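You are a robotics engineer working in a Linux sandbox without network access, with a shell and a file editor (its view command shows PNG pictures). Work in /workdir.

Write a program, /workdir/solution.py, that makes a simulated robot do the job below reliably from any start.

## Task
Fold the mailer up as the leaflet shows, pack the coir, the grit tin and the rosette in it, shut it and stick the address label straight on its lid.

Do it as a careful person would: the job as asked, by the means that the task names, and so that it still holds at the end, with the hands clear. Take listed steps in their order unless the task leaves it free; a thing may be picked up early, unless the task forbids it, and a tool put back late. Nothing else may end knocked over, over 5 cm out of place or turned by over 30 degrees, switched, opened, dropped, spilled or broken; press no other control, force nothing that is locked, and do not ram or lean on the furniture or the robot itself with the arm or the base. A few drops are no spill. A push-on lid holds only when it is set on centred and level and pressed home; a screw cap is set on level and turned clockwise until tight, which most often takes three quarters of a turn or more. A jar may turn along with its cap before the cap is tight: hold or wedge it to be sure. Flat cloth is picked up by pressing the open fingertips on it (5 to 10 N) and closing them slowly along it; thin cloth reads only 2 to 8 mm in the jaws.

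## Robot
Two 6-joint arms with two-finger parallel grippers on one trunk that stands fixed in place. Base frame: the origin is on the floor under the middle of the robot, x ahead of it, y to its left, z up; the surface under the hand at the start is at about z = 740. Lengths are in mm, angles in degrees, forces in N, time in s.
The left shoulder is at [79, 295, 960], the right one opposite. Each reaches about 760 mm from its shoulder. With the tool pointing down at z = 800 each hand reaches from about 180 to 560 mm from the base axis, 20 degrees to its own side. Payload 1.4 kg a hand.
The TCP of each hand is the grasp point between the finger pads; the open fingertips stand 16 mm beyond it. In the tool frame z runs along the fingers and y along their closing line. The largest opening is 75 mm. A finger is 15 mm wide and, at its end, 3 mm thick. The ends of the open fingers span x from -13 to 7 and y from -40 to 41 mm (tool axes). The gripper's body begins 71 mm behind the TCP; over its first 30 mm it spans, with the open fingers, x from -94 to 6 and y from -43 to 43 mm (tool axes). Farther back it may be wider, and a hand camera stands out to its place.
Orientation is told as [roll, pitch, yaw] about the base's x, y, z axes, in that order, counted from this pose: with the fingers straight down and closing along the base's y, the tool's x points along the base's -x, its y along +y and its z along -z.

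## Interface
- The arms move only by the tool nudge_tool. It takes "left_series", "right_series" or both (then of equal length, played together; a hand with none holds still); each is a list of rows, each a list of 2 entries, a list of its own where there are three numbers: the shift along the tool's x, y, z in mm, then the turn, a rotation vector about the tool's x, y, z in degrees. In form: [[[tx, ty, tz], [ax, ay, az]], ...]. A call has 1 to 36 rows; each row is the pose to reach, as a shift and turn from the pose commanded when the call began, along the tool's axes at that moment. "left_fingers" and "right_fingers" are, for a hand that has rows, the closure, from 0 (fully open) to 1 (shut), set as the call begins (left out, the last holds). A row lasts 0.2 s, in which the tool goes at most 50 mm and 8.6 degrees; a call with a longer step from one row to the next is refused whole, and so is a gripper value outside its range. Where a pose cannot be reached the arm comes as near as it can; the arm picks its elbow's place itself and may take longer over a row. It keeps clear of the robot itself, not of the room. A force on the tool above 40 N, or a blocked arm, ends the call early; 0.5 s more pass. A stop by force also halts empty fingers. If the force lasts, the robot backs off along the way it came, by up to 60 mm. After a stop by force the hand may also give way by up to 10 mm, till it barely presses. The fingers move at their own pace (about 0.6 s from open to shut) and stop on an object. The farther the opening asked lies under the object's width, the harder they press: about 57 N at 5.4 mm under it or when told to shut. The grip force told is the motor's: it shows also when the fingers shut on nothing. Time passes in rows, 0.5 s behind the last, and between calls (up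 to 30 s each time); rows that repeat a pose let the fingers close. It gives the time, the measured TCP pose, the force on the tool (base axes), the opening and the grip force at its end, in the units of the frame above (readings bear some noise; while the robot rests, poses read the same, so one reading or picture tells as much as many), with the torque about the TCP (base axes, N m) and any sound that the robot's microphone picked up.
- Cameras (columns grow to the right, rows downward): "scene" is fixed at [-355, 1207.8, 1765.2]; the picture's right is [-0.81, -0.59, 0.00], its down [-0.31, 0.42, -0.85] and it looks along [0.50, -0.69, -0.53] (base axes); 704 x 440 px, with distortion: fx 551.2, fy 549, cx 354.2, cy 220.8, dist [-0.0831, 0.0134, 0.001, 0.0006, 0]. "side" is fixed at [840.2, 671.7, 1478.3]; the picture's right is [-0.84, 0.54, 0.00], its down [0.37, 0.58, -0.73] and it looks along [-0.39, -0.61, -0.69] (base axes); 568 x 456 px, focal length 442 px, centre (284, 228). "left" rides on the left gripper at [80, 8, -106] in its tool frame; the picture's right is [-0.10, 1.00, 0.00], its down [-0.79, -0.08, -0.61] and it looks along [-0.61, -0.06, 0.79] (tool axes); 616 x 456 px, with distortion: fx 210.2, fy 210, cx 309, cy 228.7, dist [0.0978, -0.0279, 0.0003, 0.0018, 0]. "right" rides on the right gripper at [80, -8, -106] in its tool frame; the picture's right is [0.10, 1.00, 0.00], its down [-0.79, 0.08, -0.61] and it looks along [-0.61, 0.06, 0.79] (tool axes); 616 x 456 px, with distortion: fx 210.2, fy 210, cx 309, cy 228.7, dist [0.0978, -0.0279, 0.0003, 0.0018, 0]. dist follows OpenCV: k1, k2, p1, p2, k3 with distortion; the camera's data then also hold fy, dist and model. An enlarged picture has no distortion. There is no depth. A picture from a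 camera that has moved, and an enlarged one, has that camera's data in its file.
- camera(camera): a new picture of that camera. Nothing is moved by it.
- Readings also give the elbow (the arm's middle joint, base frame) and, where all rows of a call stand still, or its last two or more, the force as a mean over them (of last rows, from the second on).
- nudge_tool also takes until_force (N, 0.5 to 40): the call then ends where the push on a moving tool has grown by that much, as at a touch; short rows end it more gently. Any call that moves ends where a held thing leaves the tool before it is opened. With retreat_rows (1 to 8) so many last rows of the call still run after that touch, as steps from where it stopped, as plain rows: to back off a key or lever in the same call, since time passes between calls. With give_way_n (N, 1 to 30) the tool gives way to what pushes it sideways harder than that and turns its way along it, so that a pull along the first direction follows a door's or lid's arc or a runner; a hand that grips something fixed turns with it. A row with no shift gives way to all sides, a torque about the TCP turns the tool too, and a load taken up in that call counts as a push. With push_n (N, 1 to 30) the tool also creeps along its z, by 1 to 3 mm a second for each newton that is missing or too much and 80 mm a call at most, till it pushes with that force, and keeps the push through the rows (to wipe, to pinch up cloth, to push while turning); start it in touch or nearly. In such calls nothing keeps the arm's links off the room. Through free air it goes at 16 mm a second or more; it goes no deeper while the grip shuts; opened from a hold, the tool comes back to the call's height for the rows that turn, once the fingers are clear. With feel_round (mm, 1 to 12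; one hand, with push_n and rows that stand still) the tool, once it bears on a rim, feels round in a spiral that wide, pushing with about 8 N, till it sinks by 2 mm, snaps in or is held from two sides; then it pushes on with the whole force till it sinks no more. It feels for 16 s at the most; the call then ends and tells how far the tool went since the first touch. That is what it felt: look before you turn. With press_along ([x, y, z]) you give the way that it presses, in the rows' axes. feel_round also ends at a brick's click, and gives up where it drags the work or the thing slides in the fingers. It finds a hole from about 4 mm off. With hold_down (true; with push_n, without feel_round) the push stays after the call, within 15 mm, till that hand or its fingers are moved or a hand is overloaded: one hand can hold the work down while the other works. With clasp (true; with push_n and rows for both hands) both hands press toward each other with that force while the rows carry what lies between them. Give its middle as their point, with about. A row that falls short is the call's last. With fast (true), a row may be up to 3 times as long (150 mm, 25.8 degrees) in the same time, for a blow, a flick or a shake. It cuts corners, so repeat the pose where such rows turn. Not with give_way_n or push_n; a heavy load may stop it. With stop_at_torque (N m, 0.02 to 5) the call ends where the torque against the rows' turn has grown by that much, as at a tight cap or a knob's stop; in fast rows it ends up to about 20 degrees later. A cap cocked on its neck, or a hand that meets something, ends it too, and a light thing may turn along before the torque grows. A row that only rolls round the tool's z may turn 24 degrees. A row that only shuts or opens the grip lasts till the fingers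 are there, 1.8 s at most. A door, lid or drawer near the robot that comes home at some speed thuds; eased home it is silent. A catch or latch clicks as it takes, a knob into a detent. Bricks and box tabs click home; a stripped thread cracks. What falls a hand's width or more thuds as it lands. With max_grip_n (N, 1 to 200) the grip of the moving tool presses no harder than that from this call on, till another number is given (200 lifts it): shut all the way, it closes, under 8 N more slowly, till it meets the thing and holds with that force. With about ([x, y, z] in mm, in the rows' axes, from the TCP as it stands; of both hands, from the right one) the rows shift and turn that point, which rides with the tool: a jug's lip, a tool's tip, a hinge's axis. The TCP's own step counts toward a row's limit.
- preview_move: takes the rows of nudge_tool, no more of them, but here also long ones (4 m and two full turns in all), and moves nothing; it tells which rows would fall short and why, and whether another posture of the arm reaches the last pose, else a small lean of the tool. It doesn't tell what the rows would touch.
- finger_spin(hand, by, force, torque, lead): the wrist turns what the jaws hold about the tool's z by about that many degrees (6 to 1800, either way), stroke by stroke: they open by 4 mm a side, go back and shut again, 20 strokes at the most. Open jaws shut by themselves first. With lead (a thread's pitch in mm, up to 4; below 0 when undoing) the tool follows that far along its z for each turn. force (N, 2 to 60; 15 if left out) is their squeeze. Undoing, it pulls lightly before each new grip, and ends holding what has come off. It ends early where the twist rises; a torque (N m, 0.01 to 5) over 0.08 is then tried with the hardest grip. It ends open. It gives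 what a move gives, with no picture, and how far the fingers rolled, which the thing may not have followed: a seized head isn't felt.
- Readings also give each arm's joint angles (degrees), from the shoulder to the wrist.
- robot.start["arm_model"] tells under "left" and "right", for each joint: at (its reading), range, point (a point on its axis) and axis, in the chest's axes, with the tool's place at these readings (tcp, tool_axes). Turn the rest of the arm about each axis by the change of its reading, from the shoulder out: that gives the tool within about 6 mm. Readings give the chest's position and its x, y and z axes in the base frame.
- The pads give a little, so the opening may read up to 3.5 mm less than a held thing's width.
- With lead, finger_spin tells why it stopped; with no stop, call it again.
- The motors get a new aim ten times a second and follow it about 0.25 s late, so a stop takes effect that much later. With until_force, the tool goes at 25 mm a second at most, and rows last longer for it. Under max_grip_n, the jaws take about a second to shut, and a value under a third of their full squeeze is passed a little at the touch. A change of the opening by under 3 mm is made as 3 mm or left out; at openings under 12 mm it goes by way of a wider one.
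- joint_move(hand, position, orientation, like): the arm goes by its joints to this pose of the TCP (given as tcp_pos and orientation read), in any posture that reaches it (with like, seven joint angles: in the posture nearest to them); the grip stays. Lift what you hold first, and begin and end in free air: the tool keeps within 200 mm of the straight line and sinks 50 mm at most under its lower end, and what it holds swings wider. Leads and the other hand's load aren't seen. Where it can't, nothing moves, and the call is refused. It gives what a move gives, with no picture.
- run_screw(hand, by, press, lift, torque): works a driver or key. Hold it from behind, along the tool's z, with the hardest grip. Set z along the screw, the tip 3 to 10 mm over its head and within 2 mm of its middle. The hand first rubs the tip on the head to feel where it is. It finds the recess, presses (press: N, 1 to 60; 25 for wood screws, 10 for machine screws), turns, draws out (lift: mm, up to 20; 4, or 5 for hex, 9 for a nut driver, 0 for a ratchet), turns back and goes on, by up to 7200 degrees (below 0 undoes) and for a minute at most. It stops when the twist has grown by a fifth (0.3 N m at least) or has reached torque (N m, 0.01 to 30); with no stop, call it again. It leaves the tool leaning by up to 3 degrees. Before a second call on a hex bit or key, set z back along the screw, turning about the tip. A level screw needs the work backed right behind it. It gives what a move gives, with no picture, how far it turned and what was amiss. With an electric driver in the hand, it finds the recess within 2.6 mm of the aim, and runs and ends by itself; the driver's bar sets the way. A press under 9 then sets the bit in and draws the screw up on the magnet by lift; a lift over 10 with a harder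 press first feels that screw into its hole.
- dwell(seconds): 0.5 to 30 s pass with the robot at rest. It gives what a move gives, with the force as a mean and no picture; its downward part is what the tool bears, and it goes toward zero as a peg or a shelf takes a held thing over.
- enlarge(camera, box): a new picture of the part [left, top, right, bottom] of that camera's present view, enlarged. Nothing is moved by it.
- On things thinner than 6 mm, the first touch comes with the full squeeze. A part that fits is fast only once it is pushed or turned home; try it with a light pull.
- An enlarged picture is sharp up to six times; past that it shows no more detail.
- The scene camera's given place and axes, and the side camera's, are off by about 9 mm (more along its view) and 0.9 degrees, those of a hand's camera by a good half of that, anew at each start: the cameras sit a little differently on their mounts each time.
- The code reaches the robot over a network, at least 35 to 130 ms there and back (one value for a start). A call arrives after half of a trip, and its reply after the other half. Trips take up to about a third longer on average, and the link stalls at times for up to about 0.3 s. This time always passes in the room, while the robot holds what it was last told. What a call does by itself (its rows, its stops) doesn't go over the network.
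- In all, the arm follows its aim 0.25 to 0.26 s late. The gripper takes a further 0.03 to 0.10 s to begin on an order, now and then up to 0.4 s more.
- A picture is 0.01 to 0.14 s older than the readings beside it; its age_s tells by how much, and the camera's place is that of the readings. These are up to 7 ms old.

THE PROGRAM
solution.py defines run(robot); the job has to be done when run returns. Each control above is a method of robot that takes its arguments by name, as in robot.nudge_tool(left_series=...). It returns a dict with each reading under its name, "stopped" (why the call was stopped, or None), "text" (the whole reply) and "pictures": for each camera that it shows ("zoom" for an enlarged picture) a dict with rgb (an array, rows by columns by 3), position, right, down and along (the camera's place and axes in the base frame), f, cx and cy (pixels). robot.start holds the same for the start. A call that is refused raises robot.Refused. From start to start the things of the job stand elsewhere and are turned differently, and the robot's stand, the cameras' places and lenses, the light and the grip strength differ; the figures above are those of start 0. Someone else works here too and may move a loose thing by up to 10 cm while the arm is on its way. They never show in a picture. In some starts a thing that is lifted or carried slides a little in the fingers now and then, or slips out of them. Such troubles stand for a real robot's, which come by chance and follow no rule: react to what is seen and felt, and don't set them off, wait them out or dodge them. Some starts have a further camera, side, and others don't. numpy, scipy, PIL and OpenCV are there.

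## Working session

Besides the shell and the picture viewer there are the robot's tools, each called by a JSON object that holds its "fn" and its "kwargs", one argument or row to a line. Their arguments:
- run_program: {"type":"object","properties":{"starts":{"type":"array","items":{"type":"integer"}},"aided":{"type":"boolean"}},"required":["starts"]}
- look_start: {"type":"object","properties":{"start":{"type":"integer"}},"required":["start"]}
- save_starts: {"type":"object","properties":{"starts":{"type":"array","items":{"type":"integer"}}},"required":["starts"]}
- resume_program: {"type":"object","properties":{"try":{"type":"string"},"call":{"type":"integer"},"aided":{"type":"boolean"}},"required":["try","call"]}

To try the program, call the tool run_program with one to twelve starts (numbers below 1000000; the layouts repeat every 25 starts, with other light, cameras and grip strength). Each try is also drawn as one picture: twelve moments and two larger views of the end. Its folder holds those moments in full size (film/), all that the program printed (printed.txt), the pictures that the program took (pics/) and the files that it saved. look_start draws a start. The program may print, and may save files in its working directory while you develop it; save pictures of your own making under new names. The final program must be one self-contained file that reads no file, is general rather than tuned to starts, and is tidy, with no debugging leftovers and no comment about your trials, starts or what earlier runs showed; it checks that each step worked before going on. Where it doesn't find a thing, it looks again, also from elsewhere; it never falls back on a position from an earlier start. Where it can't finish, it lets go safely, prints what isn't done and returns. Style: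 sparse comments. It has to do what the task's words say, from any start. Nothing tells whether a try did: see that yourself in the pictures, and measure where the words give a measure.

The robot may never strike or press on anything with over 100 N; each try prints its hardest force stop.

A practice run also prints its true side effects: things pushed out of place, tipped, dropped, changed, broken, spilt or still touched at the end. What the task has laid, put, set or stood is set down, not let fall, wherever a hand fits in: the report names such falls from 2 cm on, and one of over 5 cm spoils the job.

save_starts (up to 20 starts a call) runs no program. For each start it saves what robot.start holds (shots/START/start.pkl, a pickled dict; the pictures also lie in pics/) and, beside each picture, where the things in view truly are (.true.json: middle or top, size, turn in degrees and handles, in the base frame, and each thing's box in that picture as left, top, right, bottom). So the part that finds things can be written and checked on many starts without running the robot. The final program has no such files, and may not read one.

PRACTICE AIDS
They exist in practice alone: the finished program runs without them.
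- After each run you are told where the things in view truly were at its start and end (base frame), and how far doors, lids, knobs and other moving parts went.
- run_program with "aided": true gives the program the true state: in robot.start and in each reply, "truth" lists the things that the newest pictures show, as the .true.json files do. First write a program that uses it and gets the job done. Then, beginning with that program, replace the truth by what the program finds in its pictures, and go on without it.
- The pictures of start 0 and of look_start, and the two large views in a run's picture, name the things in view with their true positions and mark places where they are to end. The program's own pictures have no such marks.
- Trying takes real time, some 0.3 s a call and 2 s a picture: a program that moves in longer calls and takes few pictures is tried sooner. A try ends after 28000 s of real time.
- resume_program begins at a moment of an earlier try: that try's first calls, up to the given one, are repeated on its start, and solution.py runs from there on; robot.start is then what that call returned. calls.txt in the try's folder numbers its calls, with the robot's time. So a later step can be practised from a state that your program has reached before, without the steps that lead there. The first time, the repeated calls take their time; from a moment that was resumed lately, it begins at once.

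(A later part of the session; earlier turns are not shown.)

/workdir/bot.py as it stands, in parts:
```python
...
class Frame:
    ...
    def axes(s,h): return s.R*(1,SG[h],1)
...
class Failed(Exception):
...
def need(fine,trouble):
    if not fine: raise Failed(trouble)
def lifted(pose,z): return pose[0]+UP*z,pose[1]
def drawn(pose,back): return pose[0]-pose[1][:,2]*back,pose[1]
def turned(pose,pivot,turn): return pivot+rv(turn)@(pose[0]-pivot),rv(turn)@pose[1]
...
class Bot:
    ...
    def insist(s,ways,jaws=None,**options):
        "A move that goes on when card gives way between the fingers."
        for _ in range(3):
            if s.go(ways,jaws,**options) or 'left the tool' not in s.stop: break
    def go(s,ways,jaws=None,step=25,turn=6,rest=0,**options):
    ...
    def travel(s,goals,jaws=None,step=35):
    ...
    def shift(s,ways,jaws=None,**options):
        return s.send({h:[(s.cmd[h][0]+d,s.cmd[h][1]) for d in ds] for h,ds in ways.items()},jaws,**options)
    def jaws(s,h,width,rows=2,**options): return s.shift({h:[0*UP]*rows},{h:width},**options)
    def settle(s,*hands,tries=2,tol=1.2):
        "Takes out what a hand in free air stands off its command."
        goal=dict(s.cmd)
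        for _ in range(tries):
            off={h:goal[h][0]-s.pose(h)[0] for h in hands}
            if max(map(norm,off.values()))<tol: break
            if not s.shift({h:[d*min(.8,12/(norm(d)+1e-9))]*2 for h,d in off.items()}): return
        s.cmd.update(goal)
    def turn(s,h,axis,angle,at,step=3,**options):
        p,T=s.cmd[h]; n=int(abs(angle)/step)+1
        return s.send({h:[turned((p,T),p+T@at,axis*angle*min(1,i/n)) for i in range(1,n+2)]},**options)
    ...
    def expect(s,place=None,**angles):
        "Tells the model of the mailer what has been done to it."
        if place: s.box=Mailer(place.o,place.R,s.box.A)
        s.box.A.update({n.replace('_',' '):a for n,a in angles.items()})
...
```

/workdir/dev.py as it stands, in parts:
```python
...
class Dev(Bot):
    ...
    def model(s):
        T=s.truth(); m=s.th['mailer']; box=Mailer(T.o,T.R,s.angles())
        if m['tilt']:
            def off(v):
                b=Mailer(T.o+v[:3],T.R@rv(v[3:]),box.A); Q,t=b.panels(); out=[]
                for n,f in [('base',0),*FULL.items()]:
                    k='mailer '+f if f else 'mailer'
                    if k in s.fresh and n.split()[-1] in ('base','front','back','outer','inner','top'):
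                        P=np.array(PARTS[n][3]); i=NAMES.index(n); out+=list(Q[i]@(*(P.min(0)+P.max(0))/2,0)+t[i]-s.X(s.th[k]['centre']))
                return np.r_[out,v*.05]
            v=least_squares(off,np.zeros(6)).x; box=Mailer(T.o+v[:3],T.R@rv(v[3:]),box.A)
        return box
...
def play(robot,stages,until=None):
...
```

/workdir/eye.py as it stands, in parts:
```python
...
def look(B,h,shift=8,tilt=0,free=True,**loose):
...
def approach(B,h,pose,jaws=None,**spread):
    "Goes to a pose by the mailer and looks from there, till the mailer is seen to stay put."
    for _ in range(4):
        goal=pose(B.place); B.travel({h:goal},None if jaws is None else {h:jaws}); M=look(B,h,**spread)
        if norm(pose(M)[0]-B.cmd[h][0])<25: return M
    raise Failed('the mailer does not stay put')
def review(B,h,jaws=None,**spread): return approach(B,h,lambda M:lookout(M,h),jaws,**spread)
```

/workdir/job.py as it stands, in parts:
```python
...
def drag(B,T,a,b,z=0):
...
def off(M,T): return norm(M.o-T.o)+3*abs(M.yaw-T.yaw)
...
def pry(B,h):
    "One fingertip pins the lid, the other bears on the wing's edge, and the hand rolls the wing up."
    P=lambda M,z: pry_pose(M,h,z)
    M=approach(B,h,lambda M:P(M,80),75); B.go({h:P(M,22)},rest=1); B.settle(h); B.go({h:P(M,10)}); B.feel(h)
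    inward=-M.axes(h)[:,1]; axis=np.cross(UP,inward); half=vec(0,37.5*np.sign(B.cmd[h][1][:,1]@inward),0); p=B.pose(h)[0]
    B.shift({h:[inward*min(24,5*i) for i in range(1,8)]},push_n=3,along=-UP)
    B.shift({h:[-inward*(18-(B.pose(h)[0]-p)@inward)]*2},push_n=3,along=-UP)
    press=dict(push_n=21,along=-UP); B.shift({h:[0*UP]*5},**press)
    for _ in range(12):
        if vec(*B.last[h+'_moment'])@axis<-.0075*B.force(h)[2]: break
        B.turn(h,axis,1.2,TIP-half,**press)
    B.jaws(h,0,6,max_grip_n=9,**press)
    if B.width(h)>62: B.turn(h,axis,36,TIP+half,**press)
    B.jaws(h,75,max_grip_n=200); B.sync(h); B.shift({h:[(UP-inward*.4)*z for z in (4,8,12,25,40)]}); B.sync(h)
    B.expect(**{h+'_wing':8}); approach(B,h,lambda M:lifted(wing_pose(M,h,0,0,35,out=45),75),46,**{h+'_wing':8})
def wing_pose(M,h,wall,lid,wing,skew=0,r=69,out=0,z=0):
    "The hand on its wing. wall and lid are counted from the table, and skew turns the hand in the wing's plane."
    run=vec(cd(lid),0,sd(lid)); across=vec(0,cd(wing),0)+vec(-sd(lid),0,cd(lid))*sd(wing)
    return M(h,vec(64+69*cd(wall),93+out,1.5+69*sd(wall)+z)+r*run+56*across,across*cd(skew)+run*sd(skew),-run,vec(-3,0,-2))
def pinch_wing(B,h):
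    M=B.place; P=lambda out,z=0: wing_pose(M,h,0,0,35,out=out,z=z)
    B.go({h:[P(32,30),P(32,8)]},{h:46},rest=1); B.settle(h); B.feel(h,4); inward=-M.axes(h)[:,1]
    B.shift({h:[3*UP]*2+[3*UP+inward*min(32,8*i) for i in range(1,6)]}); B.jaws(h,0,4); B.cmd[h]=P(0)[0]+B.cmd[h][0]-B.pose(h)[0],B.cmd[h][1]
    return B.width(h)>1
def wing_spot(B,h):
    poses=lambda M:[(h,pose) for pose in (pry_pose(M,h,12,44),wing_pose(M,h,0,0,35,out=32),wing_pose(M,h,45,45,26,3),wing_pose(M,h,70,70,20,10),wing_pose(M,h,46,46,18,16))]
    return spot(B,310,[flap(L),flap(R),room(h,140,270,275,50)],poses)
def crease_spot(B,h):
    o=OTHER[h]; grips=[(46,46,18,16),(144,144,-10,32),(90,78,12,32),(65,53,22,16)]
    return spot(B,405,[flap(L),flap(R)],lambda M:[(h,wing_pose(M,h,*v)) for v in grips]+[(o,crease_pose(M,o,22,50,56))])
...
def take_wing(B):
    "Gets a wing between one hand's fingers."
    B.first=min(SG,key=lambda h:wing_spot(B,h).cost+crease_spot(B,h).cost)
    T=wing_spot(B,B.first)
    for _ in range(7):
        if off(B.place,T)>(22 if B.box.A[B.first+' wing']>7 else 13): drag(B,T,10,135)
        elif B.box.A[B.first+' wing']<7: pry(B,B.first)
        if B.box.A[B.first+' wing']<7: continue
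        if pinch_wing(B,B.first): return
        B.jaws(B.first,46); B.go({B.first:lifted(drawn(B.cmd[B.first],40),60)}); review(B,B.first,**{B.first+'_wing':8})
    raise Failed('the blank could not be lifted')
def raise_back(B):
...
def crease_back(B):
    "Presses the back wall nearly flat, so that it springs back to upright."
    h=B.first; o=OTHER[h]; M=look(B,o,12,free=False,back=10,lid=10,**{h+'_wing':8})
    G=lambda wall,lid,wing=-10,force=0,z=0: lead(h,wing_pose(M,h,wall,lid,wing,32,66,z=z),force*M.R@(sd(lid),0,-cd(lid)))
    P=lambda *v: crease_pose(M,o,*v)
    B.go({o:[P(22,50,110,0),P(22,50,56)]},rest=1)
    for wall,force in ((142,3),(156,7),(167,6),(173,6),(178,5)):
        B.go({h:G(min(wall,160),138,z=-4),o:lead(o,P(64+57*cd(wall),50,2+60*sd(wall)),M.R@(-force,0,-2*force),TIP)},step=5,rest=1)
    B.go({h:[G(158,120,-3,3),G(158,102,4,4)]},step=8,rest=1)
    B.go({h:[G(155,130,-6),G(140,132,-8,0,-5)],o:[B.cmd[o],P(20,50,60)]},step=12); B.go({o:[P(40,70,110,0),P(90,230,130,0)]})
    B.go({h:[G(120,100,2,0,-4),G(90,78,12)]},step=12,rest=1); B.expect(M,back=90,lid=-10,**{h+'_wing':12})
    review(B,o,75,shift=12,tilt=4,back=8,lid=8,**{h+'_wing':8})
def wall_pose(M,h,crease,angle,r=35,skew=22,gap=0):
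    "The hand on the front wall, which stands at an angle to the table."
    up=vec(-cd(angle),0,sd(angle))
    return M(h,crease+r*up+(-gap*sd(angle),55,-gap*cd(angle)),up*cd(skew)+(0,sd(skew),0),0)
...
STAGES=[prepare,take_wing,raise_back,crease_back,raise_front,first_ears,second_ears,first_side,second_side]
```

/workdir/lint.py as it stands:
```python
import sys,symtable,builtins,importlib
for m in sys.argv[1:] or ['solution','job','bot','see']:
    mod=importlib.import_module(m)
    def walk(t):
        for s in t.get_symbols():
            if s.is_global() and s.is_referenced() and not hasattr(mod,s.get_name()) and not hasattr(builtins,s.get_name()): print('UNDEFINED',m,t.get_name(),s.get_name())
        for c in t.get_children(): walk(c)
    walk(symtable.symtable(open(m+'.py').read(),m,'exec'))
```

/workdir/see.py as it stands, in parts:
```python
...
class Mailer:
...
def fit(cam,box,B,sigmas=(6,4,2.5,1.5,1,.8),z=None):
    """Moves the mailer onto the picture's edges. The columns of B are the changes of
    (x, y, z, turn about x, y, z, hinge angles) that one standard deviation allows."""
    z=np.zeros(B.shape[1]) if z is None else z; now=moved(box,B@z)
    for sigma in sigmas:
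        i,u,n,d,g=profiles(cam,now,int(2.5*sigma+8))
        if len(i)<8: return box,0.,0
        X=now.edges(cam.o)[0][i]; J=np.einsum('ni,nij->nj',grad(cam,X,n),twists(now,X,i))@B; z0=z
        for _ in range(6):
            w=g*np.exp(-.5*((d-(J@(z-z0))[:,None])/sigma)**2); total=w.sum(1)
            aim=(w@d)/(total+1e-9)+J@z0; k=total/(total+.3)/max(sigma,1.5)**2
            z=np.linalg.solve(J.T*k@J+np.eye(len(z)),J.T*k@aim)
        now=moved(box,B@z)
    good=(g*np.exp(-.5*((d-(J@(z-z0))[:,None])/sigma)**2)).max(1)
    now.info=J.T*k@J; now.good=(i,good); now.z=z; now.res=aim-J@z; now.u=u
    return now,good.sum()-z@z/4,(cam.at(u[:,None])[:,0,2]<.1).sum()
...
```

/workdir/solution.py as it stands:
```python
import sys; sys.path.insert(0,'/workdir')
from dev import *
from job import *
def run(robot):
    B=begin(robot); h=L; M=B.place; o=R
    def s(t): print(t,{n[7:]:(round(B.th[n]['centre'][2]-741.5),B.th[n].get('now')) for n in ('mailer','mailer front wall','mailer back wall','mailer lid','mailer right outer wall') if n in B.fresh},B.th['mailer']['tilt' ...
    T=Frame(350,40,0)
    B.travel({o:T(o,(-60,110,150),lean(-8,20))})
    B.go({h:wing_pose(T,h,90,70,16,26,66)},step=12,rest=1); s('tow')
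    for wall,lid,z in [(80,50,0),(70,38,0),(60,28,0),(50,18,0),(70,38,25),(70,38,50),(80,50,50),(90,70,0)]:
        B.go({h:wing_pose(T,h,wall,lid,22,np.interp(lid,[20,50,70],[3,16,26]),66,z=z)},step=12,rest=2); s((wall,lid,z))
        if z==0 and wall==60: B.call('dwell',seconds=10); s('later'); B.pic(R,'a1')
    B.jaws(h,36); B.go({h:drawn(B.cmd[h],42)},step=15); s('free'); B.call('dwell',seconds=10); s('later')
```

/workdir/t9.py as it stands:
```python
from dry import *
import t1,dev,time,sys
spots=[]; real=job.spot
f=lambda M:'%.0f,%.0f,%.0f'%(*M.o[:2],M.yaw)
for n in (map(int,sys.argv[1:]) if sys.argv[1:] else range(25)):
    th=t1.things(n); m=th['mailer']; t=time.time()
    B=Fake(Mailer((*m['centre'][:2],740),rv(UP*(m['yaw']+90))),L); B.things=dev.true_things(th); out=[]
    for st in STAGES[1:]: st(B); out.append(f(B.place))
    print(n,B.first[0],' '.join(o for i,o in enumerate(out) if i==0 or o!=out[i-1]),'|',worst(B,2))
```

```bash
cd /workdir; ./lg
```

```text
129 run:8 trav R -132 91 152 F 3 -1 1 w74.9
130 run:9 go L 58 154 128 F 2 -1 0 w2 lid=-36 Lwin=7 Lout=4 x=393 y=16 yaw=10 tilt=4
tow {'': (6, None), 'front wall': (6, 0.4), 'lid': (132, -35.5)} 4
131 run:11 go L 92 146 125 F -1 4 7 w2 back=93 lid=-38 Lout=2 x=411 y=10 yaw=19 tilt=1
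(80, 50, 0) {'': (2, None), 'front wall': (2, 0.4), 'back wall': (38, 92.6), 'lid': (122, -38.2)} 1
132 run:11 go L 113 141 120 F -2 9 8 w2 back=83 Lwin=10
(70, 38, 0) {'': (0, None), 'front wall': (0, 0.4), 'back wall': (34, 82.6), 'lid': (110, -39.9)} 0
133 run:11 go L 123 138 112 F -4 12 10 w2 lid=-51 Lbe=-39 Lwin=12 x=415
(60, 28, 0) {'': (0, None), 'front wall': (0, 0.4), 'back wall': (34, 82.2), 'lid': (100, -51.1)} 0
later {'': (0, None), 'front wall': (0, 0.4), 'back wall': (34, 82.5), 'lid': (100, -51.5)} 0
136 run:11 go L 130 136 102 F -6 12 10 w2 lid=-63 Lwin=15 x=418 yaw=16
(50, 18, 0) {'': (0, None), 'front wall': (0, 0.4), 'back wall': (34, 82.2), 'lid': (88, -63.4)} 0
137 run:11 go L 124 132 141 F 8 1 -2 w2 back=76 lid=-37 Lwin=11 x=381 y=16 yaw=13 tilt=4
(70, 38, 25) {'': (12, None), 'front wall': (12, 0.4), 'back wall': (46, 76.4), 'lid': (120, -37.4)} 4
138 run:11 go L 127 123 163 F 1 0 -4 w2 lid=-35 Lwin=6 x=387 y=20 yaw=16 tilt=8
(70, 38, 50) {'': (28, None), 'front wall': (28, 0.4), 'back wall': (60, 76.4), 'lid': (134, -35.4)} 8
139 run:11 go L 112 121 175 F 7 1 -1 w2 lid=-31 x=369 y=28 yaw=14
(80, 50, 50) {'': (28, None), 'front wall': (22, 0.3), 'back wall': (66, 78.2), 'lid': (146, -30.8)} 9
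140 run:11 go L 70 136 138 F 4 3 3 w2 lid=-28 Lwin=27 Rbe=-40 x=325 y=41 yaw=-7 tilt=0
(90, 70, 0) {'': (0, None), 'lid': (126, -28.2), 'right outer wall': (0, 0.7)} 0
141 run:13 jaws L 78 143 130 F 4 2 1 w36.3 Lwin=8
142 run:13 go L 71 181 149 F 1 -1 -4 w36.3
free {'': (0, None), 'lid': (124, -28.0), 'right outer wall': (0, 0.5)} 0
later {'': (0, None), 'lid': (124, -28.0), 'right outer wall': (0, 0.5)} 0
143 256.9 s dwell
```

```bash
cd /workdir; sed -n 145,175p steps.py | cut -c1-260; sed -n 201,215p steps.py | cut -c1-260; grep -l front_grip runs/*/solution.py | tr '\n' ' '
```

```text
def need(B,name,least):
    if 'mailer '+name in B.fresh and B.th['mailer '+name]['now']<least: raise SystemExit('FAILED '+name)
def side_pry(B,M,h):
    s=lambda t: B.st(M,t,h,h+' outer wall',h+' wall top',h+' inner wall',at=TIP)
    pry(B,M,h,(-32,250),(0,-1,0),(-1,0,0),side=.1,angle=38,s=s)
def front_pry(B,M):
    s=lambda t: B.st(M,t,L,'front wall',at=TIP)
    pry(B,M,L,(-133.5,22),(1,0,0),(0,1,0),side=.12,angle=34,s=s)
def park(B,*hs):
    B.go({h:[(B.cmd[h][0]*[1,1,0]+UP*max(900,B.cmd[h][0][2]),B.cmd[h][1]),(vec(300,SG[h]*300,930),R0)] for h in hs},step=40,turn=8)

def wall_grip(M,h,th,r=46,inc=0,b=58,d=(0,0,0)):
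    w=vec(-cd(th),0,sd(th)); return M(h,vec(-64,b,1.5)+r*w+d,w*cd(inc)+vec(0,sd(inc),0),heading(0))
def front_grip(B,M,h,e=47,w=60,inc=22,b=50):
    s=lambda t: B.st(M,t,h,'front wall','back wall',at=TIP)
    W=lambda a,z: M(h,(a,b,z),vec(-cd(e)*cd(inc),sd(inc),sd(e)*cd(inc)),heading(0),pad=vec(-sd(e),0,-cd(e))*w/2)
    B.go({h:[wall_grip(M,h,70,160,inc,b),W(-154,60),W(-154,30)]},{h:w}); B.go({h:W(-154,18)},step=6,rest=1); s('over')
    B.feel(h,5); s('down'); d=M.R@(1,0,0); ax=M.R@(0,1,0)
    B.level(h); B.shift({h:[2*UP]*2+[d*min(32,6*i)+2*UP for i in range(1,8)]}); s('slid')
    B.shift({h:[UP*z for z in (2,4,6,6,6)]},{h:0}); s('shut')
    if B.width(h)<1: raise SystemExit('missed')
    B.turn(h,ax,90-e,TIP+(0,0,62),step=4,push_n=3,along=-UP); s('up')
    B.turn(h,ax,42-90,TIP+(0,0,62),step=5,push_n=3,along=-UP); s('back'); B.level(h)
    B.shift({h:[0*UP]*2},{h:24}); s('open')
    B.shift({h:[M.R@(cd(42),0,-sd(42))*r for r in (6,12,18,18)]}); s('deeper')
    B.shift({h:[0*UP]*3},{h:0}); s('shut')
    B.turn(h,ax,80-42,TIP+(0,0,48),step=4,push_n=3,along=-UP); s('up'); B.level(h)
def tow(B,h,M,T,force=3):
    "slides the box, held by a wall, from M to T"
    p,A=B.cmd[h]; Q=T.R@M.R.T
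    B.go({h:(T.o+Q@(p-M.o),Q@A)},step=15,turn=4,rest=1,push_n=force,along=-UP); B.level(h); B.st(T,'towed',h,'front wall','back wall',at=TIP)
def stand_back(B,M,h):
    s=lambda t: B.st(M,t,h,'back wall','lid',h+' lid wing',h+' back ear','front wall',at=TIP)
    P=lambda a,b=130,z=138: M(h,(a,b,z),slant(40,0),(0,0,-1))
    B.go({h:[P(40,200,140),P(122,195),P(122)]},{h:0},rest=1); s('behind')
    B.go({h:P(48)},step=10,rest=1); s('pushed')
    B.go({h:[P(85),P(85,200)]},step=15,rest=1); s('off')
runs/081_start15/solution.py runs/082_start15/solution.py runs/083_start15/solution.py runs/084_start15/solution.py runs/085_start15/solution.py runs/086_start15/solution.py 
```

```bash
cd /workdir; for n in 081 082 083 084 085 086; do echo "--- $n"; cat runs/${n}_start15/solution.py | tail -8 | cut -c1-220; cat runs/${n}_start15/log.txt 2>/dev/null | grep -v "^ *[0-9.]* *$" | head -22 | cut -c1-200; done
```

```text
--- 081
import sys; sys.path.insert(0,'/workdir')
from steps import *
def run(robot):
    tolog(); B=Bot(robot); B.pic('scene'); M=B.truth()
    front_grip(B,M,R); B.all()
    B.zoom('scene',M.o+(0,0,40),130,'s1'); B.zoom('side',M.o+(0,0,40),130,'s2')
over r [-114.   61.   38.] F [-0. -1.  4.] w70 oF-1 fw=8 bw=89 u [-44  -1] M 5 -0 5 r-2 t3
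down r [-113.   62.   32.] F [-3. -1.  9.] w70 oF-1 fw=8 bw=89 u [-45  -2] M 5 -0 11 r-2 t8
slid r [-79.  64.  33.] F [-5. -4.  7.] w70 oF-1 fw=8 bw=88 u [-45  -2] M 29 16 10 r5 t8
shut r [-79.  60.  33.] F [ 0.  2. -4.] w0 oF-1 fw=10 bw=86 u [-45  -1] M 41 23 1 r7 t0
up r [-61.  53.  45.] F [-7. -4.  1.] w0 oF-1 fw=10 bw=86 u [ 1 14] M 41 23 1 r7 t0
  ALL right inner wall 6 | front wall 10 | back wall 86 | right back ear -31 | lid -3 | M [451.0, 78.0, 741.0] 10.0 0
--- 082
import sys; sys.path.insert(0,'/workdir')
from steps import *
def run(robot):
    tolog(); B=Bot(robot); B.pic('scene'); M=B.truth()
    front_grip(B,M,R); B.all()
    B.zoom('scene',M.o+(0,0,40),130,'s1'); B.zoom('side',M.o+(0,0,40),130,'s2')
  SHORT right 3 (row 23: the arm would meet the robot's body; short by 4.0 mm and 0.0 degrees)
over r [-131.   61.   37.] F [-0. -1.  2.] w60 oF-1 fw=13 bw=89 u [-43  -1] M 0 0 1 r0 t0
  SHORT right  (row 1: the arm would meet the robot's body; short by 0.0 mm and 0.0 degrees)
  SHORT right  (row 1: the arm would meet the robot's body; short by 0.0 mm and 0.0 degrees)
down r [-130.   59.   36.] F [-0. -2.  3.] w60 oF-0 fw=13 bw=89 u [-44   0] M 0 0 1 r0 t0
slid r [-80.  62.  29.] F [-3. -3.  2.] w60 oF-1 fw=13 bw=86 u [-45  -1] M 22 4 2 r4 t0
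shut r [-73.  58.  46.] F [ 1.  3. -2.] w2 oF-1 fw=41 bw=82 u [-47  -1] M 36 11 3 r6 t1
up r [-38.  61.  58.] F [-3. -2. 12.] w2 oF0 fw=85 bw=82 u [-5 10] M 31 6 5 r5 t2
  ALL right inner wall 6 | front wall 85 | right outer wall 2 | back wall 82 | right back ear -24 | lid -3 | M [476.0, 77.0, 745.0] 14.0 2
--- 083
import sys; sys.path.insert(0,'/workdir')
from steps import *
def run(robot):
    tolog(); B=Bot(robot); B.pic('scene'); M=B.truth()
    B.go({L:(vec(300,330,930),R0)})
    front_grip(B,M,R); T=Frame(380,60,0); tow(B,R,B.truth(),T); tow(B,R,B.truth(),T); B.hold(R,18); B.st(T,'held',R,'front wall',at=TIP); B.all()
    M=B.truth(); front_ear(B,M,L); back_ear(B,M,L)
    B.zoom('scene',M.o+(0,0,40),130,'s1'); B.zoom('side',M.o+(0,0,40),130,'s2')
over r [-125.   60.   29.] F [-0. -0.  2.] w60 oF-0 fw=13 bw=89 u [-40  -1] M 0 0 1 r0 t0
down r [-124.   62.   26.] F [-4. -0.  9.] w60 oF-1 fw=13 bw=89 u [-42  -1] M 0 0 1 r0 t0
  STOP stopped in row 4 (right hand): the force on the tool passed its limit at 40 N (the readings are from after the stop); th
slid r [-117.   61.   26.] F [ 1.  3. -0.] w60 oF-1 fw=13 bw=89 u [-41  -1] M 0 0 1 r0 t0
shut r [-110.   60.   43.] F [ 1.  1. -2.] w3 oF-0 fw=39 bw=84 u [-44  -1] M 5 14 1 r6 t0
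up r [-55.  62.  60.] F [-1.  2. 20.] w2 oF0 fw=80 bw=84 u [-5 -4] M 22 12 2 r5 t0
towed r [-91.  67.  63.] F [6. 4. 4.] w2 oF0 fw=86 bw=84 u [-1 -4] M -10 -4 1 r0 t0
towed r [-88.  65.  62.] F [-1. -2.  6.] w2 oF0 fw=89 bw=84 u [ 0 -4] M -12 -1 1 r-1 t0
held r [-89.  64.  60.] F [-2. -3. 18.] w2 oF-1 fw=89 u [ 0 -4] M -12 -1 1 r-1 t0
  ALL left inner wall 13 | right inner wall 6 | front wall 89 | back wall 84 | right back ear -31 | lid -3 | M [368.0, 59.0, 741.0] -1.0 0
behind l [-90. 151.  35.] F [1. 0. 2.] w0 oF18 lfe=0 fw=90 bw=84 u [-6  7] M 0 0 1 r0 t0
  SHORT left   (row 12: the arm would meet the other arm; short by 7.0 mm and 1.0 degrees)
70 l [-25. 127.  35.] F [-7.  2.  1.] w0 oF19 lfe=60 fw=90 bw=? u [-3 11] M 0 0 1 r0 t0
  SHORT left  (row 1: the arm would meet the other arm; short by 7.0 mm and 1.0 degrees)
120 l [-25. 127.  35.] F [-5.  3. -0.] w0 oF19 lfe=60 fw=90 bw=? u [-3 11] M 0 0 1 r0 t0
  SHORT left  (row 1: the arm would meet the other arm; short by 7.0 mm and 1.0 degrees)
155 l [-25. 127.  35.] F [-5.  2.  1.] w0 oF20 lfe=60 fw=90 bw=? u [-3 11] M 0 0 2 r0 t0
  SHORT left  (row 1: the arm would meet the other arm; short by 14.0 mm and 3.0 degrees)
off l [-25. 127.  35.] F [-5.  2.  2.] w0 oF19 lfe=60 fw=90 bw=? u [-3 11] M 0 0 2 r0 t0
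behind l [112. 124.  37.] F [ 9.  1. -2.] w0 oF20 lbe=-31 bw=84 fw=89 u [ 0 35] M 0 0 2 r0 t0
0 l [ 63. 145.  36.] F [ 6.  1. -3.] w0 oF18 lbe=15 bw=? fw=89 u [-8 35] M 0 0 1 r0 t0
60 l [ 25. 120.  40.] F [ 4.  2. -4.] w0 oF18 lbe=65 bw=92 fw=89 u [-22  29] M 0 0 2 r0 t0
--- 084
from steps import *
def run(robot):
    tolog(); B=Bot(robot); B.pic('scene'); M=B.truth()
    B.go({L:(vec(300,330,930),R0)})
    front_grip(B,M,R); T=Frame(380,60,0); tow(B,R,B.truth(),T); tow(B,R,B.truth(),T); B.hold(R,18); B.st(T,'held',R,'front wall',at=TIP); B.all()
    M=B.truth(); front_ear(B,M,L); back_ear(B,M,L)
    B.zoom('scene',M.o+(0,0,40),130,'s1'); B.zoom('side',M.o+(0,0,40),130,'s2')
    B.all()
  STOP stopped in row 24 (right hand): the force on the tool passed its limit at 62 N (the readings are from after the stop); t
over r [-131.   86.   29.] F [-5. -1. 11.] w60 oF-1 fw=13 bw=89 u [-40  17] M 0 0 1 r0 t0
down r [-131.   86.   30.] F [-5. -1. 10.] w60 oF-0 fw=13 bw=89 u [-40  17] M 0 0 1 r0 t0
slid r [-93.  90.  32.] F [-4. -2.  4.] w60 oF0 fw=13 bw=89 u [-40  16] M 11 4 1 r1 t0
shut r [-82.  84.  48.] F [ 1.  2. -3.] w3 oF0 fw=42 bw=84 u [-44  17] M 28 15 2 r3 t1
up r [-24.  77.  58.] F [-3. -2. 14.] w2 oF-1 fw=86 bw=84 u [-3 17] M 45 25 4 r4 t2
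towed r [-91. 103.  60.] F [5. 2. 3.] w2 oF0 fw=90 bw=84 u [ 0 16] M -23 -7 1 r2 t0
towed r [-82.  98.  59.] F [-6. -5.  8.] w2 oF-0 fw=94 bw=84 u [ 2 15] M -18 -2 1 r1 t0
held r [-82. 100.  58.] F [ 0.  1. 21.] w2 oF0 fw=94 u [ 1 15] M -17 -3 3 r1 t1
  ALL left inner wall 13 | right inner wall 6 | front wall 94 | right back ear -31 | back wall 84 | lid -3 | M [363.0, 57.0, 743.0] 1.0 1
behind l [-91. 152.  34.] F [1. 1. 2.] w0 oF21 lfe=0 fw=94 bw=? u [-5  7] M 0 0 3 r-1 t1
70 l [-29. 123.  34.] F [-1.  2.  1.] w0 oF20 lfe=13 fw=94 bw=? u [-2 12] M 13 -8 2 r-8 t0
120 l [-35.  86.  34.] F [-1.  2.  3.] w0 oF20 lfe=4 fw=94 bw=? u [ 1 16] M 16 -11 2 r-10 t0
155 l [-48.  64.  33.] F [ 3. -0. -1.] w0 oF21 lfe=3 fw=94 bw=? u [ 1 20] M 14 -9 2 r-8 t0
off l [-18. 130.  87.] F [-0. -0. -4.] w0 oF19 lfe=1 fw=94 bw=? u [-3 14] M 14 -8 2 r-8 t0
behind l [111. 130.  32.] F [ 8.  1. -3.] w0 oF20 lbe=-31 bw=? fw=94 u [ 0 33] M 12 -6 2 r-7 t0
0 l [ 61. 150.  34.] F [ 5.  0. -3.] w0 oF20 lbe=-31 bw=? fw=94 u [-8 33] M 11 -6 2 r-6 t0
60 l [ 21. 123.  35.] F [ 3.  1. -2.] w0 oF21 lbe=-31 bw=? fw=94 u [-21  28] M 11 -6 2 r-6 t0
120 l [28. 77. 39.] F [-1.  2. -3.] w0 oF21 lbe=-31 bw=82 fw=94 u [-22  14] M 10 -5 2 r-6 t0
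155 l [51. 60. 40.] F [-4.  2.  2.] w0 oF20 lbe=-31 bw=82 fw=94 u [-22  11] M 10 -5 2 r-6 t0
off l [ 23. 135.  88.] F [ 0. -0. -4.] w0 oF20 lbe=-31 bw=? fw=94 u [-22  23] M 10 -5 2 r-5 t0
  ALL left inner wall 13 | left lid wing 4 | left back ear -31 | right front ear 3 | front wall 94 | M [373.0, 52.0, 742.0] -4.0 0
--- 085
from steps import *
def run(robot):
    tolog(); B=Bot(robot); B.pic('scene'); M=B.truth()
    B.go({L:(vec(300,330,930),R0)})
    front_grip(B,M,R); T=Frame(380,60,0); tow(B,R,B.truth(),T); tow(B,R,B.truth(),T); B.hold(R,18); B.st(T,'held',R,'front wall',at=TIP); B.all()
    M=B.truth(); front_ear(B,M,L); back_ear(B,M,L)
    B.zoom('scene',M.o+(0,0,40),130,'s1'); B.zoom('side',M.o+(0,0,40),130,'s2')
    B.all()
over r [-127.   53.   36.] F [ 0. -2.  4.] w60 oF-1 fw=13 bw=89 u [-39  21] M 0 0 1 r0 t0
down r [-126.   54.   32.] F [-7. -3. 12.] w60 oF-1 fw=13 bw=89 u [-40  21] M 0 0 1 r0 t0
slid r [-87.  53.  34.] F [-3. -2.  3.] w60 oF-1 fw=13 bw=88 u [-40  21] M 19 5 2 r2 t0
shut r [-78.  48.  50.] F [ 2.  3. -3.] w2 oF-1 fw=41 bw=83 u [-43  22] M 36 13 2 r4 t1
up r [-19.  43.  61.] F [-3. -2. 16.] w2 oF-0 fw=83 bw=83 u [-5 21] M 55 18 1 r4 t0
towed r [-95.  55.  64.] F [5. 4. 2.] w2 oF0 fw=89 bw=83 u [-2 21] M -20 -3 1 r-1 t0
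towed r [-87.  57.  63.] F [-6. -3. 10.] w2 oF0 fw=93 bw=83 u [ 1 21] M -20 -3 1 r-1 t0
held r [-87.  58.  62.] F [-1.  4. 20.] w2 oF-0 fw=93 u [ 0 22] M -20 -3 2 r-1 t0
  ALL right inner wall 6 | front wall 93 | back wall 83 | right back ear -31 | lid -3 | M [360.0, 57.0, 742.0] -1.0 0
behind l [-93. 155.  36.] F [-1.  1.  4.] w0 oF19 lfe=0 fw=93 bw=83 u [-5  7] M 0 0 2 r0 t0
70 l [-34. 132.  31.] F [-7.  6.  1.] w0 oF19 lfe=42 fw=93 bw=? u [-1 10] M 2 -1 1 r-1 t0
120 l [-45. 107.  25.] F [-2. 12.  4.] w0 oF17 lfe=50 fw=93 bw=82 u [ 3 10] M 5 -5 1 r-2 t0
155 l [-60.  89.  21.] F [ 3. 13. -0.] w0 oF21 lfe=52 fw=93 bw=82 u [ 3 12] M 7 -9 1 r-2 t0
off l [-18. 134.  88.] F [ 0.  0. -4.] w0 oF19 lfe=26 fw=92 bw=? u [-3 14] M 12 -12 2 r-5 t0
behind l [107. 133.  31.] F [ 8.  1. -2.] w0 oF20 lbe=-31 bw=? fw=92 u [ 1 33] M 12 -11 2 r-4 t0
0 l [ 58. 153.  31.] F [ 5.  1. -3.] w0 oF19 lbe=-31 bw=? fw=92 u [-7 32] M 11 -11 2 r-4 t0
60 l [ 18. 125.  36.] F [ 5.  1. -3.] w0 oF20 lbe=-31 bw=? fw=92 u [-21  27] M 11 -11 2 r-4 t0
120 l [25. 80. 37.] F [ 1.  0. -4.] w0 oF19 lbe=-31 bw=82 fw=92 u [-21  14] M 11 -11 2 r-4 t0
155 l [48. 63. 40.] F [-5.  2.  2.] w0 oF20 lbe=-31 bw=82 fw=92 u [-22  11] M 11 -10 2 r-4 t0
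off l [ 20. 136.  86.] F [ 0. -0. -4.] w0 oF20 lbe=-31 bw=? fw=92 u [-22  23] M 11 -10 2 r-4 t0
  ALL left inner wall 13 | left front ear 26 | left lid wing 4 | left back ear -31 | front wall 92 | M [371.0, 47.0, 742.0] -5.0 0
--- 086
import sys; sys.path.insert(0,'/workdir')
from steps import *
def run(robot):
    tolog(); B=Bot(robot); B.pic('scene'); M=B.truth()
    B.go({L:(vec(300,330,930),R0)})
    front_grip(B,M,R); T=Frame(380,60,0); tow(B,R,B.truth(),T); B.hold(R,18); B.st(T,'held',R,'front wall',at=TIP); B.all()
    front_ear(B,B.truth(),L); back_ear(B,B.truth(),L)
    B.zoom('scene',T.o+(0,0,40),130,'s1'); B.zoom('side',T.o+(0,0,40),130,'s2'); B.all()
over r [-127.   53.   36.] F [ 0. -2.  4.] w60 oF-1 fw=13 bw=89 u [-39  21] M 0 0 1 r0 t0
down r [-127.   54.   32.] F [-6. -3. 12.] w60 oF-1 fw=13 bw=89 u [-40  20] M 0 0 1 r0 t0
slid r [-94.  55.  33.] F [-2. -4.  4.] w60 oF-1 fw=13 bw=88 u [-40  21] M 12 3 2 r1 t0
shut r [-84.  49.  49.] F [ 1.  2. -3.] w2 oF-0 fw=41 bw=83 u [-43  21] M 29 15 2 r4 t1
up r [-25.  45.  60.] F [-3. -1. 14.] w2 oF-1 fw=82 bw=83 u [-7 23] M 50 18 2 r4 t0
back r [-85.  44.  44.] F [ 0. -1.  8.] w2 oF-1 fw=38 bw=82 u [-47  23] M 33 18 1 r3 t0
open r [-90.  52.  35.] F [ 0. -1.  4.] w24 oF-0 fw=36 bw=82 u [-45  21] M 33 18 1 r3 t0
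deeper r [-79.  55.  21.] F [-3. -3.  5.] w24 oF0 fw=28 bw=82 u [-45  21] M 33 18 1 r3 t0
shut r [-69.  48.  34.] F [-3. -2.  8.] w2 oF-0 fw=38 bw=81 u [-48  22] M 30 27 1 r5 t0
up r [-24.  42.  43.] F [-3. -2. 17.] w2 oF-0 fw=71 bw=81 u [-17  23] M 56 30 3 r4 t1
towed r [-89.  58.  45.] F [6. 3. 6.] w2 oF0 fw=72 bw=81 u [-17  23] M -3 8 3 r2 t1
held r [-95.  63.  39.] F [ 2. -2. 17.] w2 oF-0 fw=70 u [-18  24] M -5 0 1 r-1 t0
  ALL left inner wall 13 | right inner wall 6 | front wall 70 | back wall 81 | right back ear -27 | lid -3 | M [375.0, 60.0, 741.0] -1.0 0
behind l [-100.  153.   36.] F [-0.  2.  2.] w0 oF17 lfe=0 fw=71 bw=? u [-5  7] M 0 0 1 r0 t0
70 l [-31. 122.  36.] F [-6.  3.  2.] w0 oF16 lfe=67 fw=71 bw=? u [-3 12] M 1 0 2 r0 t0
120 l [-36.  86.  35.] F [-3.  2.  3.] w0 oF17 lfe=115 fw=71 bw=81 u [-1 16] M 1 0 2 r0 t0
155 l [-54.  68.  33.] F [ 4.  0. -4.] w0 oF17 lfe=154 fw=71 bw=81 u [ 0 19] M 1 0 2 r0 t0
off l [-35. 133.  89.] F [ 2.  0. -3.] w0 oF17 lfe=79 fw=71 bw=? u [-3 14] M 1 0 2 r0 t0
behind l [109. 134.  30.] F [10.  1. -3.] w0 oF16 lbe=-31 bw=82 fw=71 u [ 1 33] M 0 0 1 r0 t0
0 l [ 62. 154.  33.] F [ 5.  1. -3.] w0 oF17 lbe=13 bw=? fw=71 u [-7 32] M 0 0 1 r0 t0
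60 l [ 24. 126.  34.] F [ 5.  2. -3.] w0 oF17 lbe=62 bw=? fw=71 u [-21  27] M 0 0 2 r0 t0
120 l [27. 82. 36.] F [-0.  0. -4.] w0 oF16 lbe=117 bw=82 fw=71 u [-21  13] M 0 0 1 r0 t0
```

```bash
cd /workdir; cat > t8.py <<'E'
from dry import *
np.set_printoptions(precision=0,suppress=True)
for M in [Frame(395,40,0),Frame(395,0,0),Frame(390,-30,0),Frame(375,100,8)]:
  print(M.o)
  for wall,lid,z in [(80,50,60),(72,40,50),(65,30,40)]:
   for wing in (12,26):
    print(wall,lid,z,wing,[ (skew,int(ik(L,*wing_pose(M,L,wall,lid,wing,skew,66,z=z))[1]),int(ik(L,*drawn(wing_pose(M,L,wall,lid,wing,skew,66,z=z),38))[1])) for skew in (-10,0,10,18)])
E
python3 t8.py
```

```text
[395.  40. 740.]
80 50 60 12 [(-10, 6, 1), (0, 6, 5), (10, 13, -6), (18, -2, -24)]
80 50 60 26 [(-10, 20, 15), (0, 20, 17), (10, 24, 22), (18, 28, 21)]
72 40 50 12 [(-10, 7, 2), (0, 7, 7), (10, -2, -27), (18, -23, -31)]
72 40 50 26 [(-10, 21, 17), (0, 21, 19), (10, 24, 24), (18, 16, 4)]
65 30 40 12 [(-10, 7, 4), (0, 8, -4), (10, -18, -29), (18, -27, -34)]
65 30 40 26 [(-10, 22, 19), (0, 22, 20), (10, 14, 7), (18, -9, -16)]
[395.   0. 740.]
80 50 60 12 [(-10, 11, 6), (0, 9, 6), (10, 13, 13), (18, 13, -4)]
80 50 60 26 [(-10, 26, 21), (0, 24, 21), (10, 26, 24), (18, 30, 29)]
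72 40 50 12 [(-10, 11, 7), (0, 9, 7), (10, 13, -2), (18, -13, -23)]
72 40 50 26 [(-10, 26, 22), (0, 24, 21), (10, 26, 25), (18, 21, 15)]
65 30 40 12 [(-10, 12, 8), (0, 9, 8), (10, -5, -18), (18, -20, -28)]
65 30 40 26 [(-10, 26, 22), (0, 24, 22), (10, 20, 14), (18, 0, -9)]
[390. -30. 740.]
80 50 60 12 [(-10, 15, 10), (0, 12, 8), (10, 14, 13), (18, 19, 9)]
80 50 60 26 [(-10, 30, 25), (0, 28, 24), (10, 29, 26), (18, 31, 30)]
72 40 50 12 [(-10, 15, 11), (0, 11, 8), (10, 13, 13), (18, 4, -16)]
72 40 50 26 [(-10, 30, 25), (0, 27, 24), (10, 28, 26), (18, 26, 21)]
65 30 40 12 [(-10, 15, 11), (0, 11, 9), (10, 7, -8), (18, -14, -22)]
65 30 40 26 [(-10, 29, 25), (0, 26, 24), (10, 25, 21), (18, 5, -4)]
[375. 100. 740.]
80 50 60 12 [(-10, 2, -48), (0, 5, -2), (10, 12, -6), (18, 2, -11)]
80 50 60 26 [(-10, 17, 11), (0, 18, 15), (10, 23, 22), (18, 28, 21)]
72 40 50 12 [(-10, 3, 0), (0, 7, -1), (10, 2, -15), (18, -10, -27)]
72 40 50 26 [(-10, 18, 14), (0, 20, 18), (10, 24, 24), (18, 22, 10)]
65 30 40 12 [(-10, 5, 3), (0, 8, -5), (10, -10, -32), (18, -32, -39)]
65 30 40 26 [(-10, 20, 17), (0, 21, 20), (10, 25, 13), (18, 8, -4)]
```

```bash
cd /workdir; cat > t8.py <<'E'
from dry import *
np.set_printoptions(precision=0,suppress=True)
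for M in [Frame(405,40,0),Frame(390,40,0),Frame(395,0,0),Frame(390,-30,0),Frame(375,100,8)]:
  print(M.o)
  for wall,lid in [(90,72),(84,62),(78,52)]:
    P=lambda wing,roll: turned(wing_pose(M,L,wall,lid,wing,32,66),M.o+M.R@(0,-246,0),M.R[:,0]*roll)
    print(wall,lid,[ (wing,roll,int(ik(L,*P(wing,roll))[1]),int(ik(L,*drawn(P(wing,roll),38))[1])) for wing in (12,20) for roll in (6,13)])
E
python3 t8.py
```

```text
[405.  40. 740.]
90 72 [(12, 6, 26, 16), (12, 13, 18, 8), (20, 6, 39, 30), (20, 13, 30, 21)]
84 62 [(12, 6, 8, -4), (12, 13, 0, -18), (20, 6, 23, 13), (20, 13, 14, 3)]
78 52 [(12, 6, -17, -23), (12, 13, -18, -23), (20, 6, 2, -16), (20, 13, -12, -17)]
[390.  40. 740.]
90 72 [(12, 6, 28, 18), (12, 13, 21, 11), (20, 6, 41, 32), (20, 13, 32, 23)]
84 62 [(12, 6, 12, 0), (12, 13, 4, -8), (20, 6, 26, 16), (20, 13, 17, 7)]
78 52 [(12, 6, -12, -23), (12, 13, -18, -23), (20, 6, 7, -4), (20, 13, -3, -18)]
[395.   0. 740.]
90 72 [(12, 6, 35, 25), (12, 13, 24, 15), (20, 6, 43, 38), (20, 13, 35, 27)]
84 62 [(12, 6, 17, 6), (12, 13, 7, -6), (20, 6, 31, 21), (20, 13, 19, 10)]
78 52 [(12, 6, -10, -18), (12, 13, -13, -19), (20, 6, 11, 0), (20, 13, -8, -13)]
[390. -30. 740.]
90 72 [(12, 6, 39, 31), (12, 13, 28, 19), (20, 6, 45, 43), (20, 13, 38, 30)]
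84 62 [(12, 6, 23, 13), (12, 13, 10, 0), (20, 6, 35, 26), (20, 13, 20, 13)]
78 52 [(12, 6, 0, -14), (12, 13, -10, -15), (20, 6, 14, 6), (20, 13, -3, -11)]
[375. 100. 740.]
90 72 [(12, 6, 31, 19), (12, 13, 24, 14), (20, 6, 41, 32), (20, 13, 34, 25)]
84 62 [(12, 6, 17, 6), (12, 13, 12, 1), (20, 6, 29, 19), (20, 13, 22, 12)]
78 52 [(12, 6, 2, -9), (12, 13, -2, -16), (20, 6, 15, 4), (20, 13, 9, -1)]
```

```bash
cd /workdir; python3 - <<'E'
s=open('job.py').read()
a=s.index('def wall_pose'); b=s.index('def tow')
s=s[:a]+'''def wall_pose(M,h,angle,wall=None,depth=34,width=0):
    "The hand at an angle to the base, with the front wall's edge on the lower finger."
    wall=angle if wall is None else wall; up=vec(-cd(angle),0,sd(angle))
    return M(h,vec(-64-69.5*cd(wall),52,1.5+69.5*sd(wall))-depth*up+width/2*vec(sd(angle),0,cd(angle)),up*cd(24)+(0,sd(24),0),0)
def raise_front(B):
    "The box is lifted by the wing, so that the other hand can take the front wall and stand it up."
    h=B.first; o=OTHER[h]; M=B.place; lift=lambda pose,k=1: turned(pose,M.o+M.axes(h)@(0,-246,0),M.R[:,0]*SG[h]*13*k)
    B.go({h:[lift(wing_pose(M,h,88,68,18,32,66),k) for k in (.5,1)]},step=12,rest=1); B.box=Mailer(*lift((M.o,M.R)),B.box.A); B.expect(back=90,**{h+'_wing':15})
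    look(B,o,12,4,back=8,lid=6,**{h+'_wing':5}); F=B.place; F.o,F.R=B.box.o,B.box.R
    B.travel({o:wall_pose(F,o,60,0,-45,56)},{o:75}); B.settle(o); B.go({o:wall_pose(F,o,60,0,34,58)},step=12,rest=1)
    for wall,width in ((10,45),(28,24),(60,0)): B.insist({o:wall_pose(F,o,60,wall,34,width)},{o:width},rest=2)
    need(B.width(o)>1,'the front wall was missed')
    M=B.place; B.jaws(h,36); B.go({h:drawn(B.cmd[h],42)},step=15)
    B.go({o:wall_pose(M,o,88)},step=10,turn=4,rest=1)
    B.expect(M,front=88,**{h+'_wing':10}); review(B,h,0,shift=12,front=4,back=6,lid=6,**{h+'_wing':8})
'''+s[b:]
s=s.replace("B.go({h:[G(120,100,2,0,-4),G(90,78,12)]},step=12,rest=1); B.expect(M,back=90,lid=-10,","B.go({h:[G(120,100,2,0,-4),G(92,72,12)]},step=12,rest=1); B.expect(M,back=98,lid=-22,")
s=s.replace("(90,78,12,32),(65,53,22,16)]","(88,68,14,32)]")
s=s.replace("B.shift({h:[3*UP]*2+[3*UP+inward","B.shift({h:[5*UP]*2+[5*UP+inward")
s=s.replace("    B.expect(**{h+'_wing':8}); approach(B,h,lambda M:lifted(wing_pose(M,h,0,0,35,out=45),75),46,**{h+'_wing':8})","    return held")
s=s.replace("    if B.width(h)>62: B.turn(h,axis,36,TIP+half,**press)","    held=B.width(h)>62\n    if held: B.turn(h,axis,36,TIP+half,**press)")
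s=s.replace("    M=B.place; P=lambda out,z=0: wing_pose(M,h,0,0,35,out=out,z=z)\n","    B.expect(**{h+'_wing':12}); M=approach(B,h,lambda M:wing_pose(M,h,0,0,35,out=45,z=75),46,**{h+'_wing':8})\n    P=lambda out,z=0: wing_pose(M,h,0,0,35,out=out,z=z)\n")
a=s.index("    for _ in range(7):"); b=s.index("    raise Failed('the blank could not be lifted')")
s=s[:a]+'''    for _ in range(6):
        for _ in range(3):
            if off(B.place,T)>13: drag(B,T,10,135)
        if not pry(B,h): continue
        if pinch_wing(B,h): return
        B.jaws(h,46); B.go({h:lifted(drawn(B.cmd[h],40),60)}); review(B,h,**{h+'_wing':8})
'''+s[b:]
s=s.replace("    B.first=min(SG,key","    B.first=h=min(SG,key").replace("T=wing_spot(B,B.first)","T=wing_spot(B,h)")
open('job.py','w').write(s)
s=open('dev.py').read()
s=s.replace("        if m['tilt']:\n","        if m['tilt'] or any(s.th.get(k,{'centre':[0,0,0]})['centre'][2]>746 for k in ('mailer','mailer front wall') if k in s.fresh and s.th[k].get('now',0)<3):\n")
open('dev.py','w').write(s)
E
python3 lint.py job; python3 t9.py 13 1 4 15 5;  cat > solution.py <<'E'
import sys; sys.path.insert(0,'/workdir')
from dev import *
from job import *
def run(robot): play(robot,STAGES,'second_ears')
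E
```

```text
13 l 310,60,-0 405,40,-0 405,34,-0 385,30,-0 385,80,-4 375,40,-0 | 
1 l 280,10,4 405,-20,-0 405,-26,-0 385,-20,-0 355,10,-8 375,40,-0 | 
4 l 310,90,-0 375,100,8 376,94,8 385,110,-8 355,140,-8 375,40,-0 | pinch_wing:67L -2J4 raise_back:100L -4J6 crease_back:108R -2far crease_back:110L -3J6 crease_back:110R -1far crease_back:111L 0J6 crease_back:112L 1J6 crease_back:112R -2J4 fold_ear:146R -4J6 fold_ear:147R -4J6 fold_ear:145R -4J6
15 l 310,60,-0 405,20,-0 405,14,-0 385,20,-0 385,90,-0 375,40,-0 | 
5 r 310,-90,-0 390,-70,-4 390,-64,-4 385,-80,-0 385,-90,-0 375,40,-0 | pinch_wing:67R -2J4
```

{"fn": "resume_program", "kwargs": {
  "try": "141_start13",
  "call": 128,
  "aided": true
}}

```text
start 13: the program ran to its end; ended at 298 s after 44 calls; force stops 1, the hardest at 47 N; side effects: parcel left front ear is still touched; picture: runs/143_start13/film.png
truly, at the start (base frame, mm): mailer middle [409.0, 68.0, 741.0], turned -92.0 degrees; coir middle [368.0, 440.0, 760.0], turned 103.0 degrees; mailer inside top [413.0, 68.0, 743.0], turned -92.0 degrees; grit tin middle [451.0, 459.0, 760.0], turned 103.0 degrees; rosette middle [533.0, 477.0, 766.0], turned 103.0 degrees; address label middle [503.0, -289.0, 815.0], turned -79.0 degrees; label feeder middle [539.0, -282.0, 777.0], turned -79.0 degrees; mailer right inner wall middle [403.0, -145.0, 741.0], turned to 0.0 degrees (shut 90.0, open 0.0); goods board middle [451.0, 459.0, 744.0], turned 103.0 degrees; mailer right wall top middle [404.0, -107.0, 741.0], turned to 0.0 degrees (shut 90.0, open 0.0); mailer right front ear middle [308.0, -58.0, 741.0], turned to -0.0 degrees (shut 90.0, open 0.0); mailer right outer wall middle [405.0, -70.0, 741.0], turned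 to 0.0 degrees (shut 90.0, open 0.0); mailer right back ear middle [502.0, -63.0, 741.0], turned to 0.0 degrees (shut 90.0, open 0.0); mailer left inner wall middle [415.0, 281.0, 741.0], turned to 0.0 degrees (shut 90.0, open 0.0)
truly, at the end (base frame, mm): mailer middle [402.0, 33.0, 742.0], turned -95.0 degrees; coir middle [368.0, 440.0, 760.0], turned 103.0 degrees; mailer inside top [406.0, 33.0, 743.0], turned -95.0 degrees; grit tin middle [451.0, 459.0, 760.0], turned 103.0 degrees; rosette middle [533.0, 477.0, 766.0], turned 103.0 degrees; address label middle [503.0, -289.0, 815.0], turned -79.0 degrees; mailer left outer wall middle [413.0, 171.0, 742.0], turned to 0.1 degrees (shut 90.0, open 0.0); mailer left front ear middle [367.0, 138.0, 781.0], turned to 87.0 degrees (shut 90.0, open 0.0); mailer left wall top middle [416.0, 208.0, 742.0], turned to 0.6 degrees (shut 90.0, open 0.0); mailer left back ear middle [499.0, 147.0, 772.0], turned to -41.5 degrees (shut 90.0, open 0.0); mailer left inner wall middle [419.0, 245.0, 742.0], turned to -0.0 degrees (shut 90.0, open 0.0); mailer front wall middle [331.0, 39.0, 776.0], turned to 77.1 degrees (shut 90.0, open 0.0); mailer back wall middle [470.0, 27.0, 776.0], turned to 83.0 degrees (shut 90.0, open 0.0); mailer right front ear middle [320.0, -89.0, 774.0], turned to -1.3 degrees (shut 90.0, open 0.0); mailer left lid wing middle [512.0, 142.0, 867.0], turned to 8.0 degrees (shut 90.0, open 0.0); mailer lid middle [505.0, 25.0, 864.0], turned to -22.6 degrees (shut 90.0, open 0.0)
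truly, parts that move: mailer right inner wall turns from 90 (shut) to 0 (open) degrees: 0 at the start, 0 to 2.8 on the way, 0.8 at the end; mailer right wall top turns from 90 (shut) to 0 (open) degrees: 0 at the start, 0 to 3.7 on the way, 0.7 at the end; mailer right front ear turns from 90 (shut) to 0 (open) degrees: -0 at the start, -1.9 to 1.7 on the way, -1.3 at the end; mailer right outer wall turns from 90 (shut) to 0 (open) degrees: 0 at the start, 0 to 13.2 on the way, 0.2 at the end; mailer right back ear turns from 90 (shut) to 0 (open) degrees: 0 at the start, -41.7 to 0 on the way, -41.7 at the end; mailer left inner wall turns from 90 (shut) to 0 (open) degrees: 0 at the start, 0 to 0 on the way, -0 at the end; mailer left lid wing turns from 90 (shut) to 0 (open) degrees: 11.7 at the start, 8 to 17.4 on the way, 8 at the end; mailer left back ear turns from 90 (shut) to 0 (open) degrees: -42.2 at the start, -42.2 to -41.5 on the way, -41.5 at the end
```

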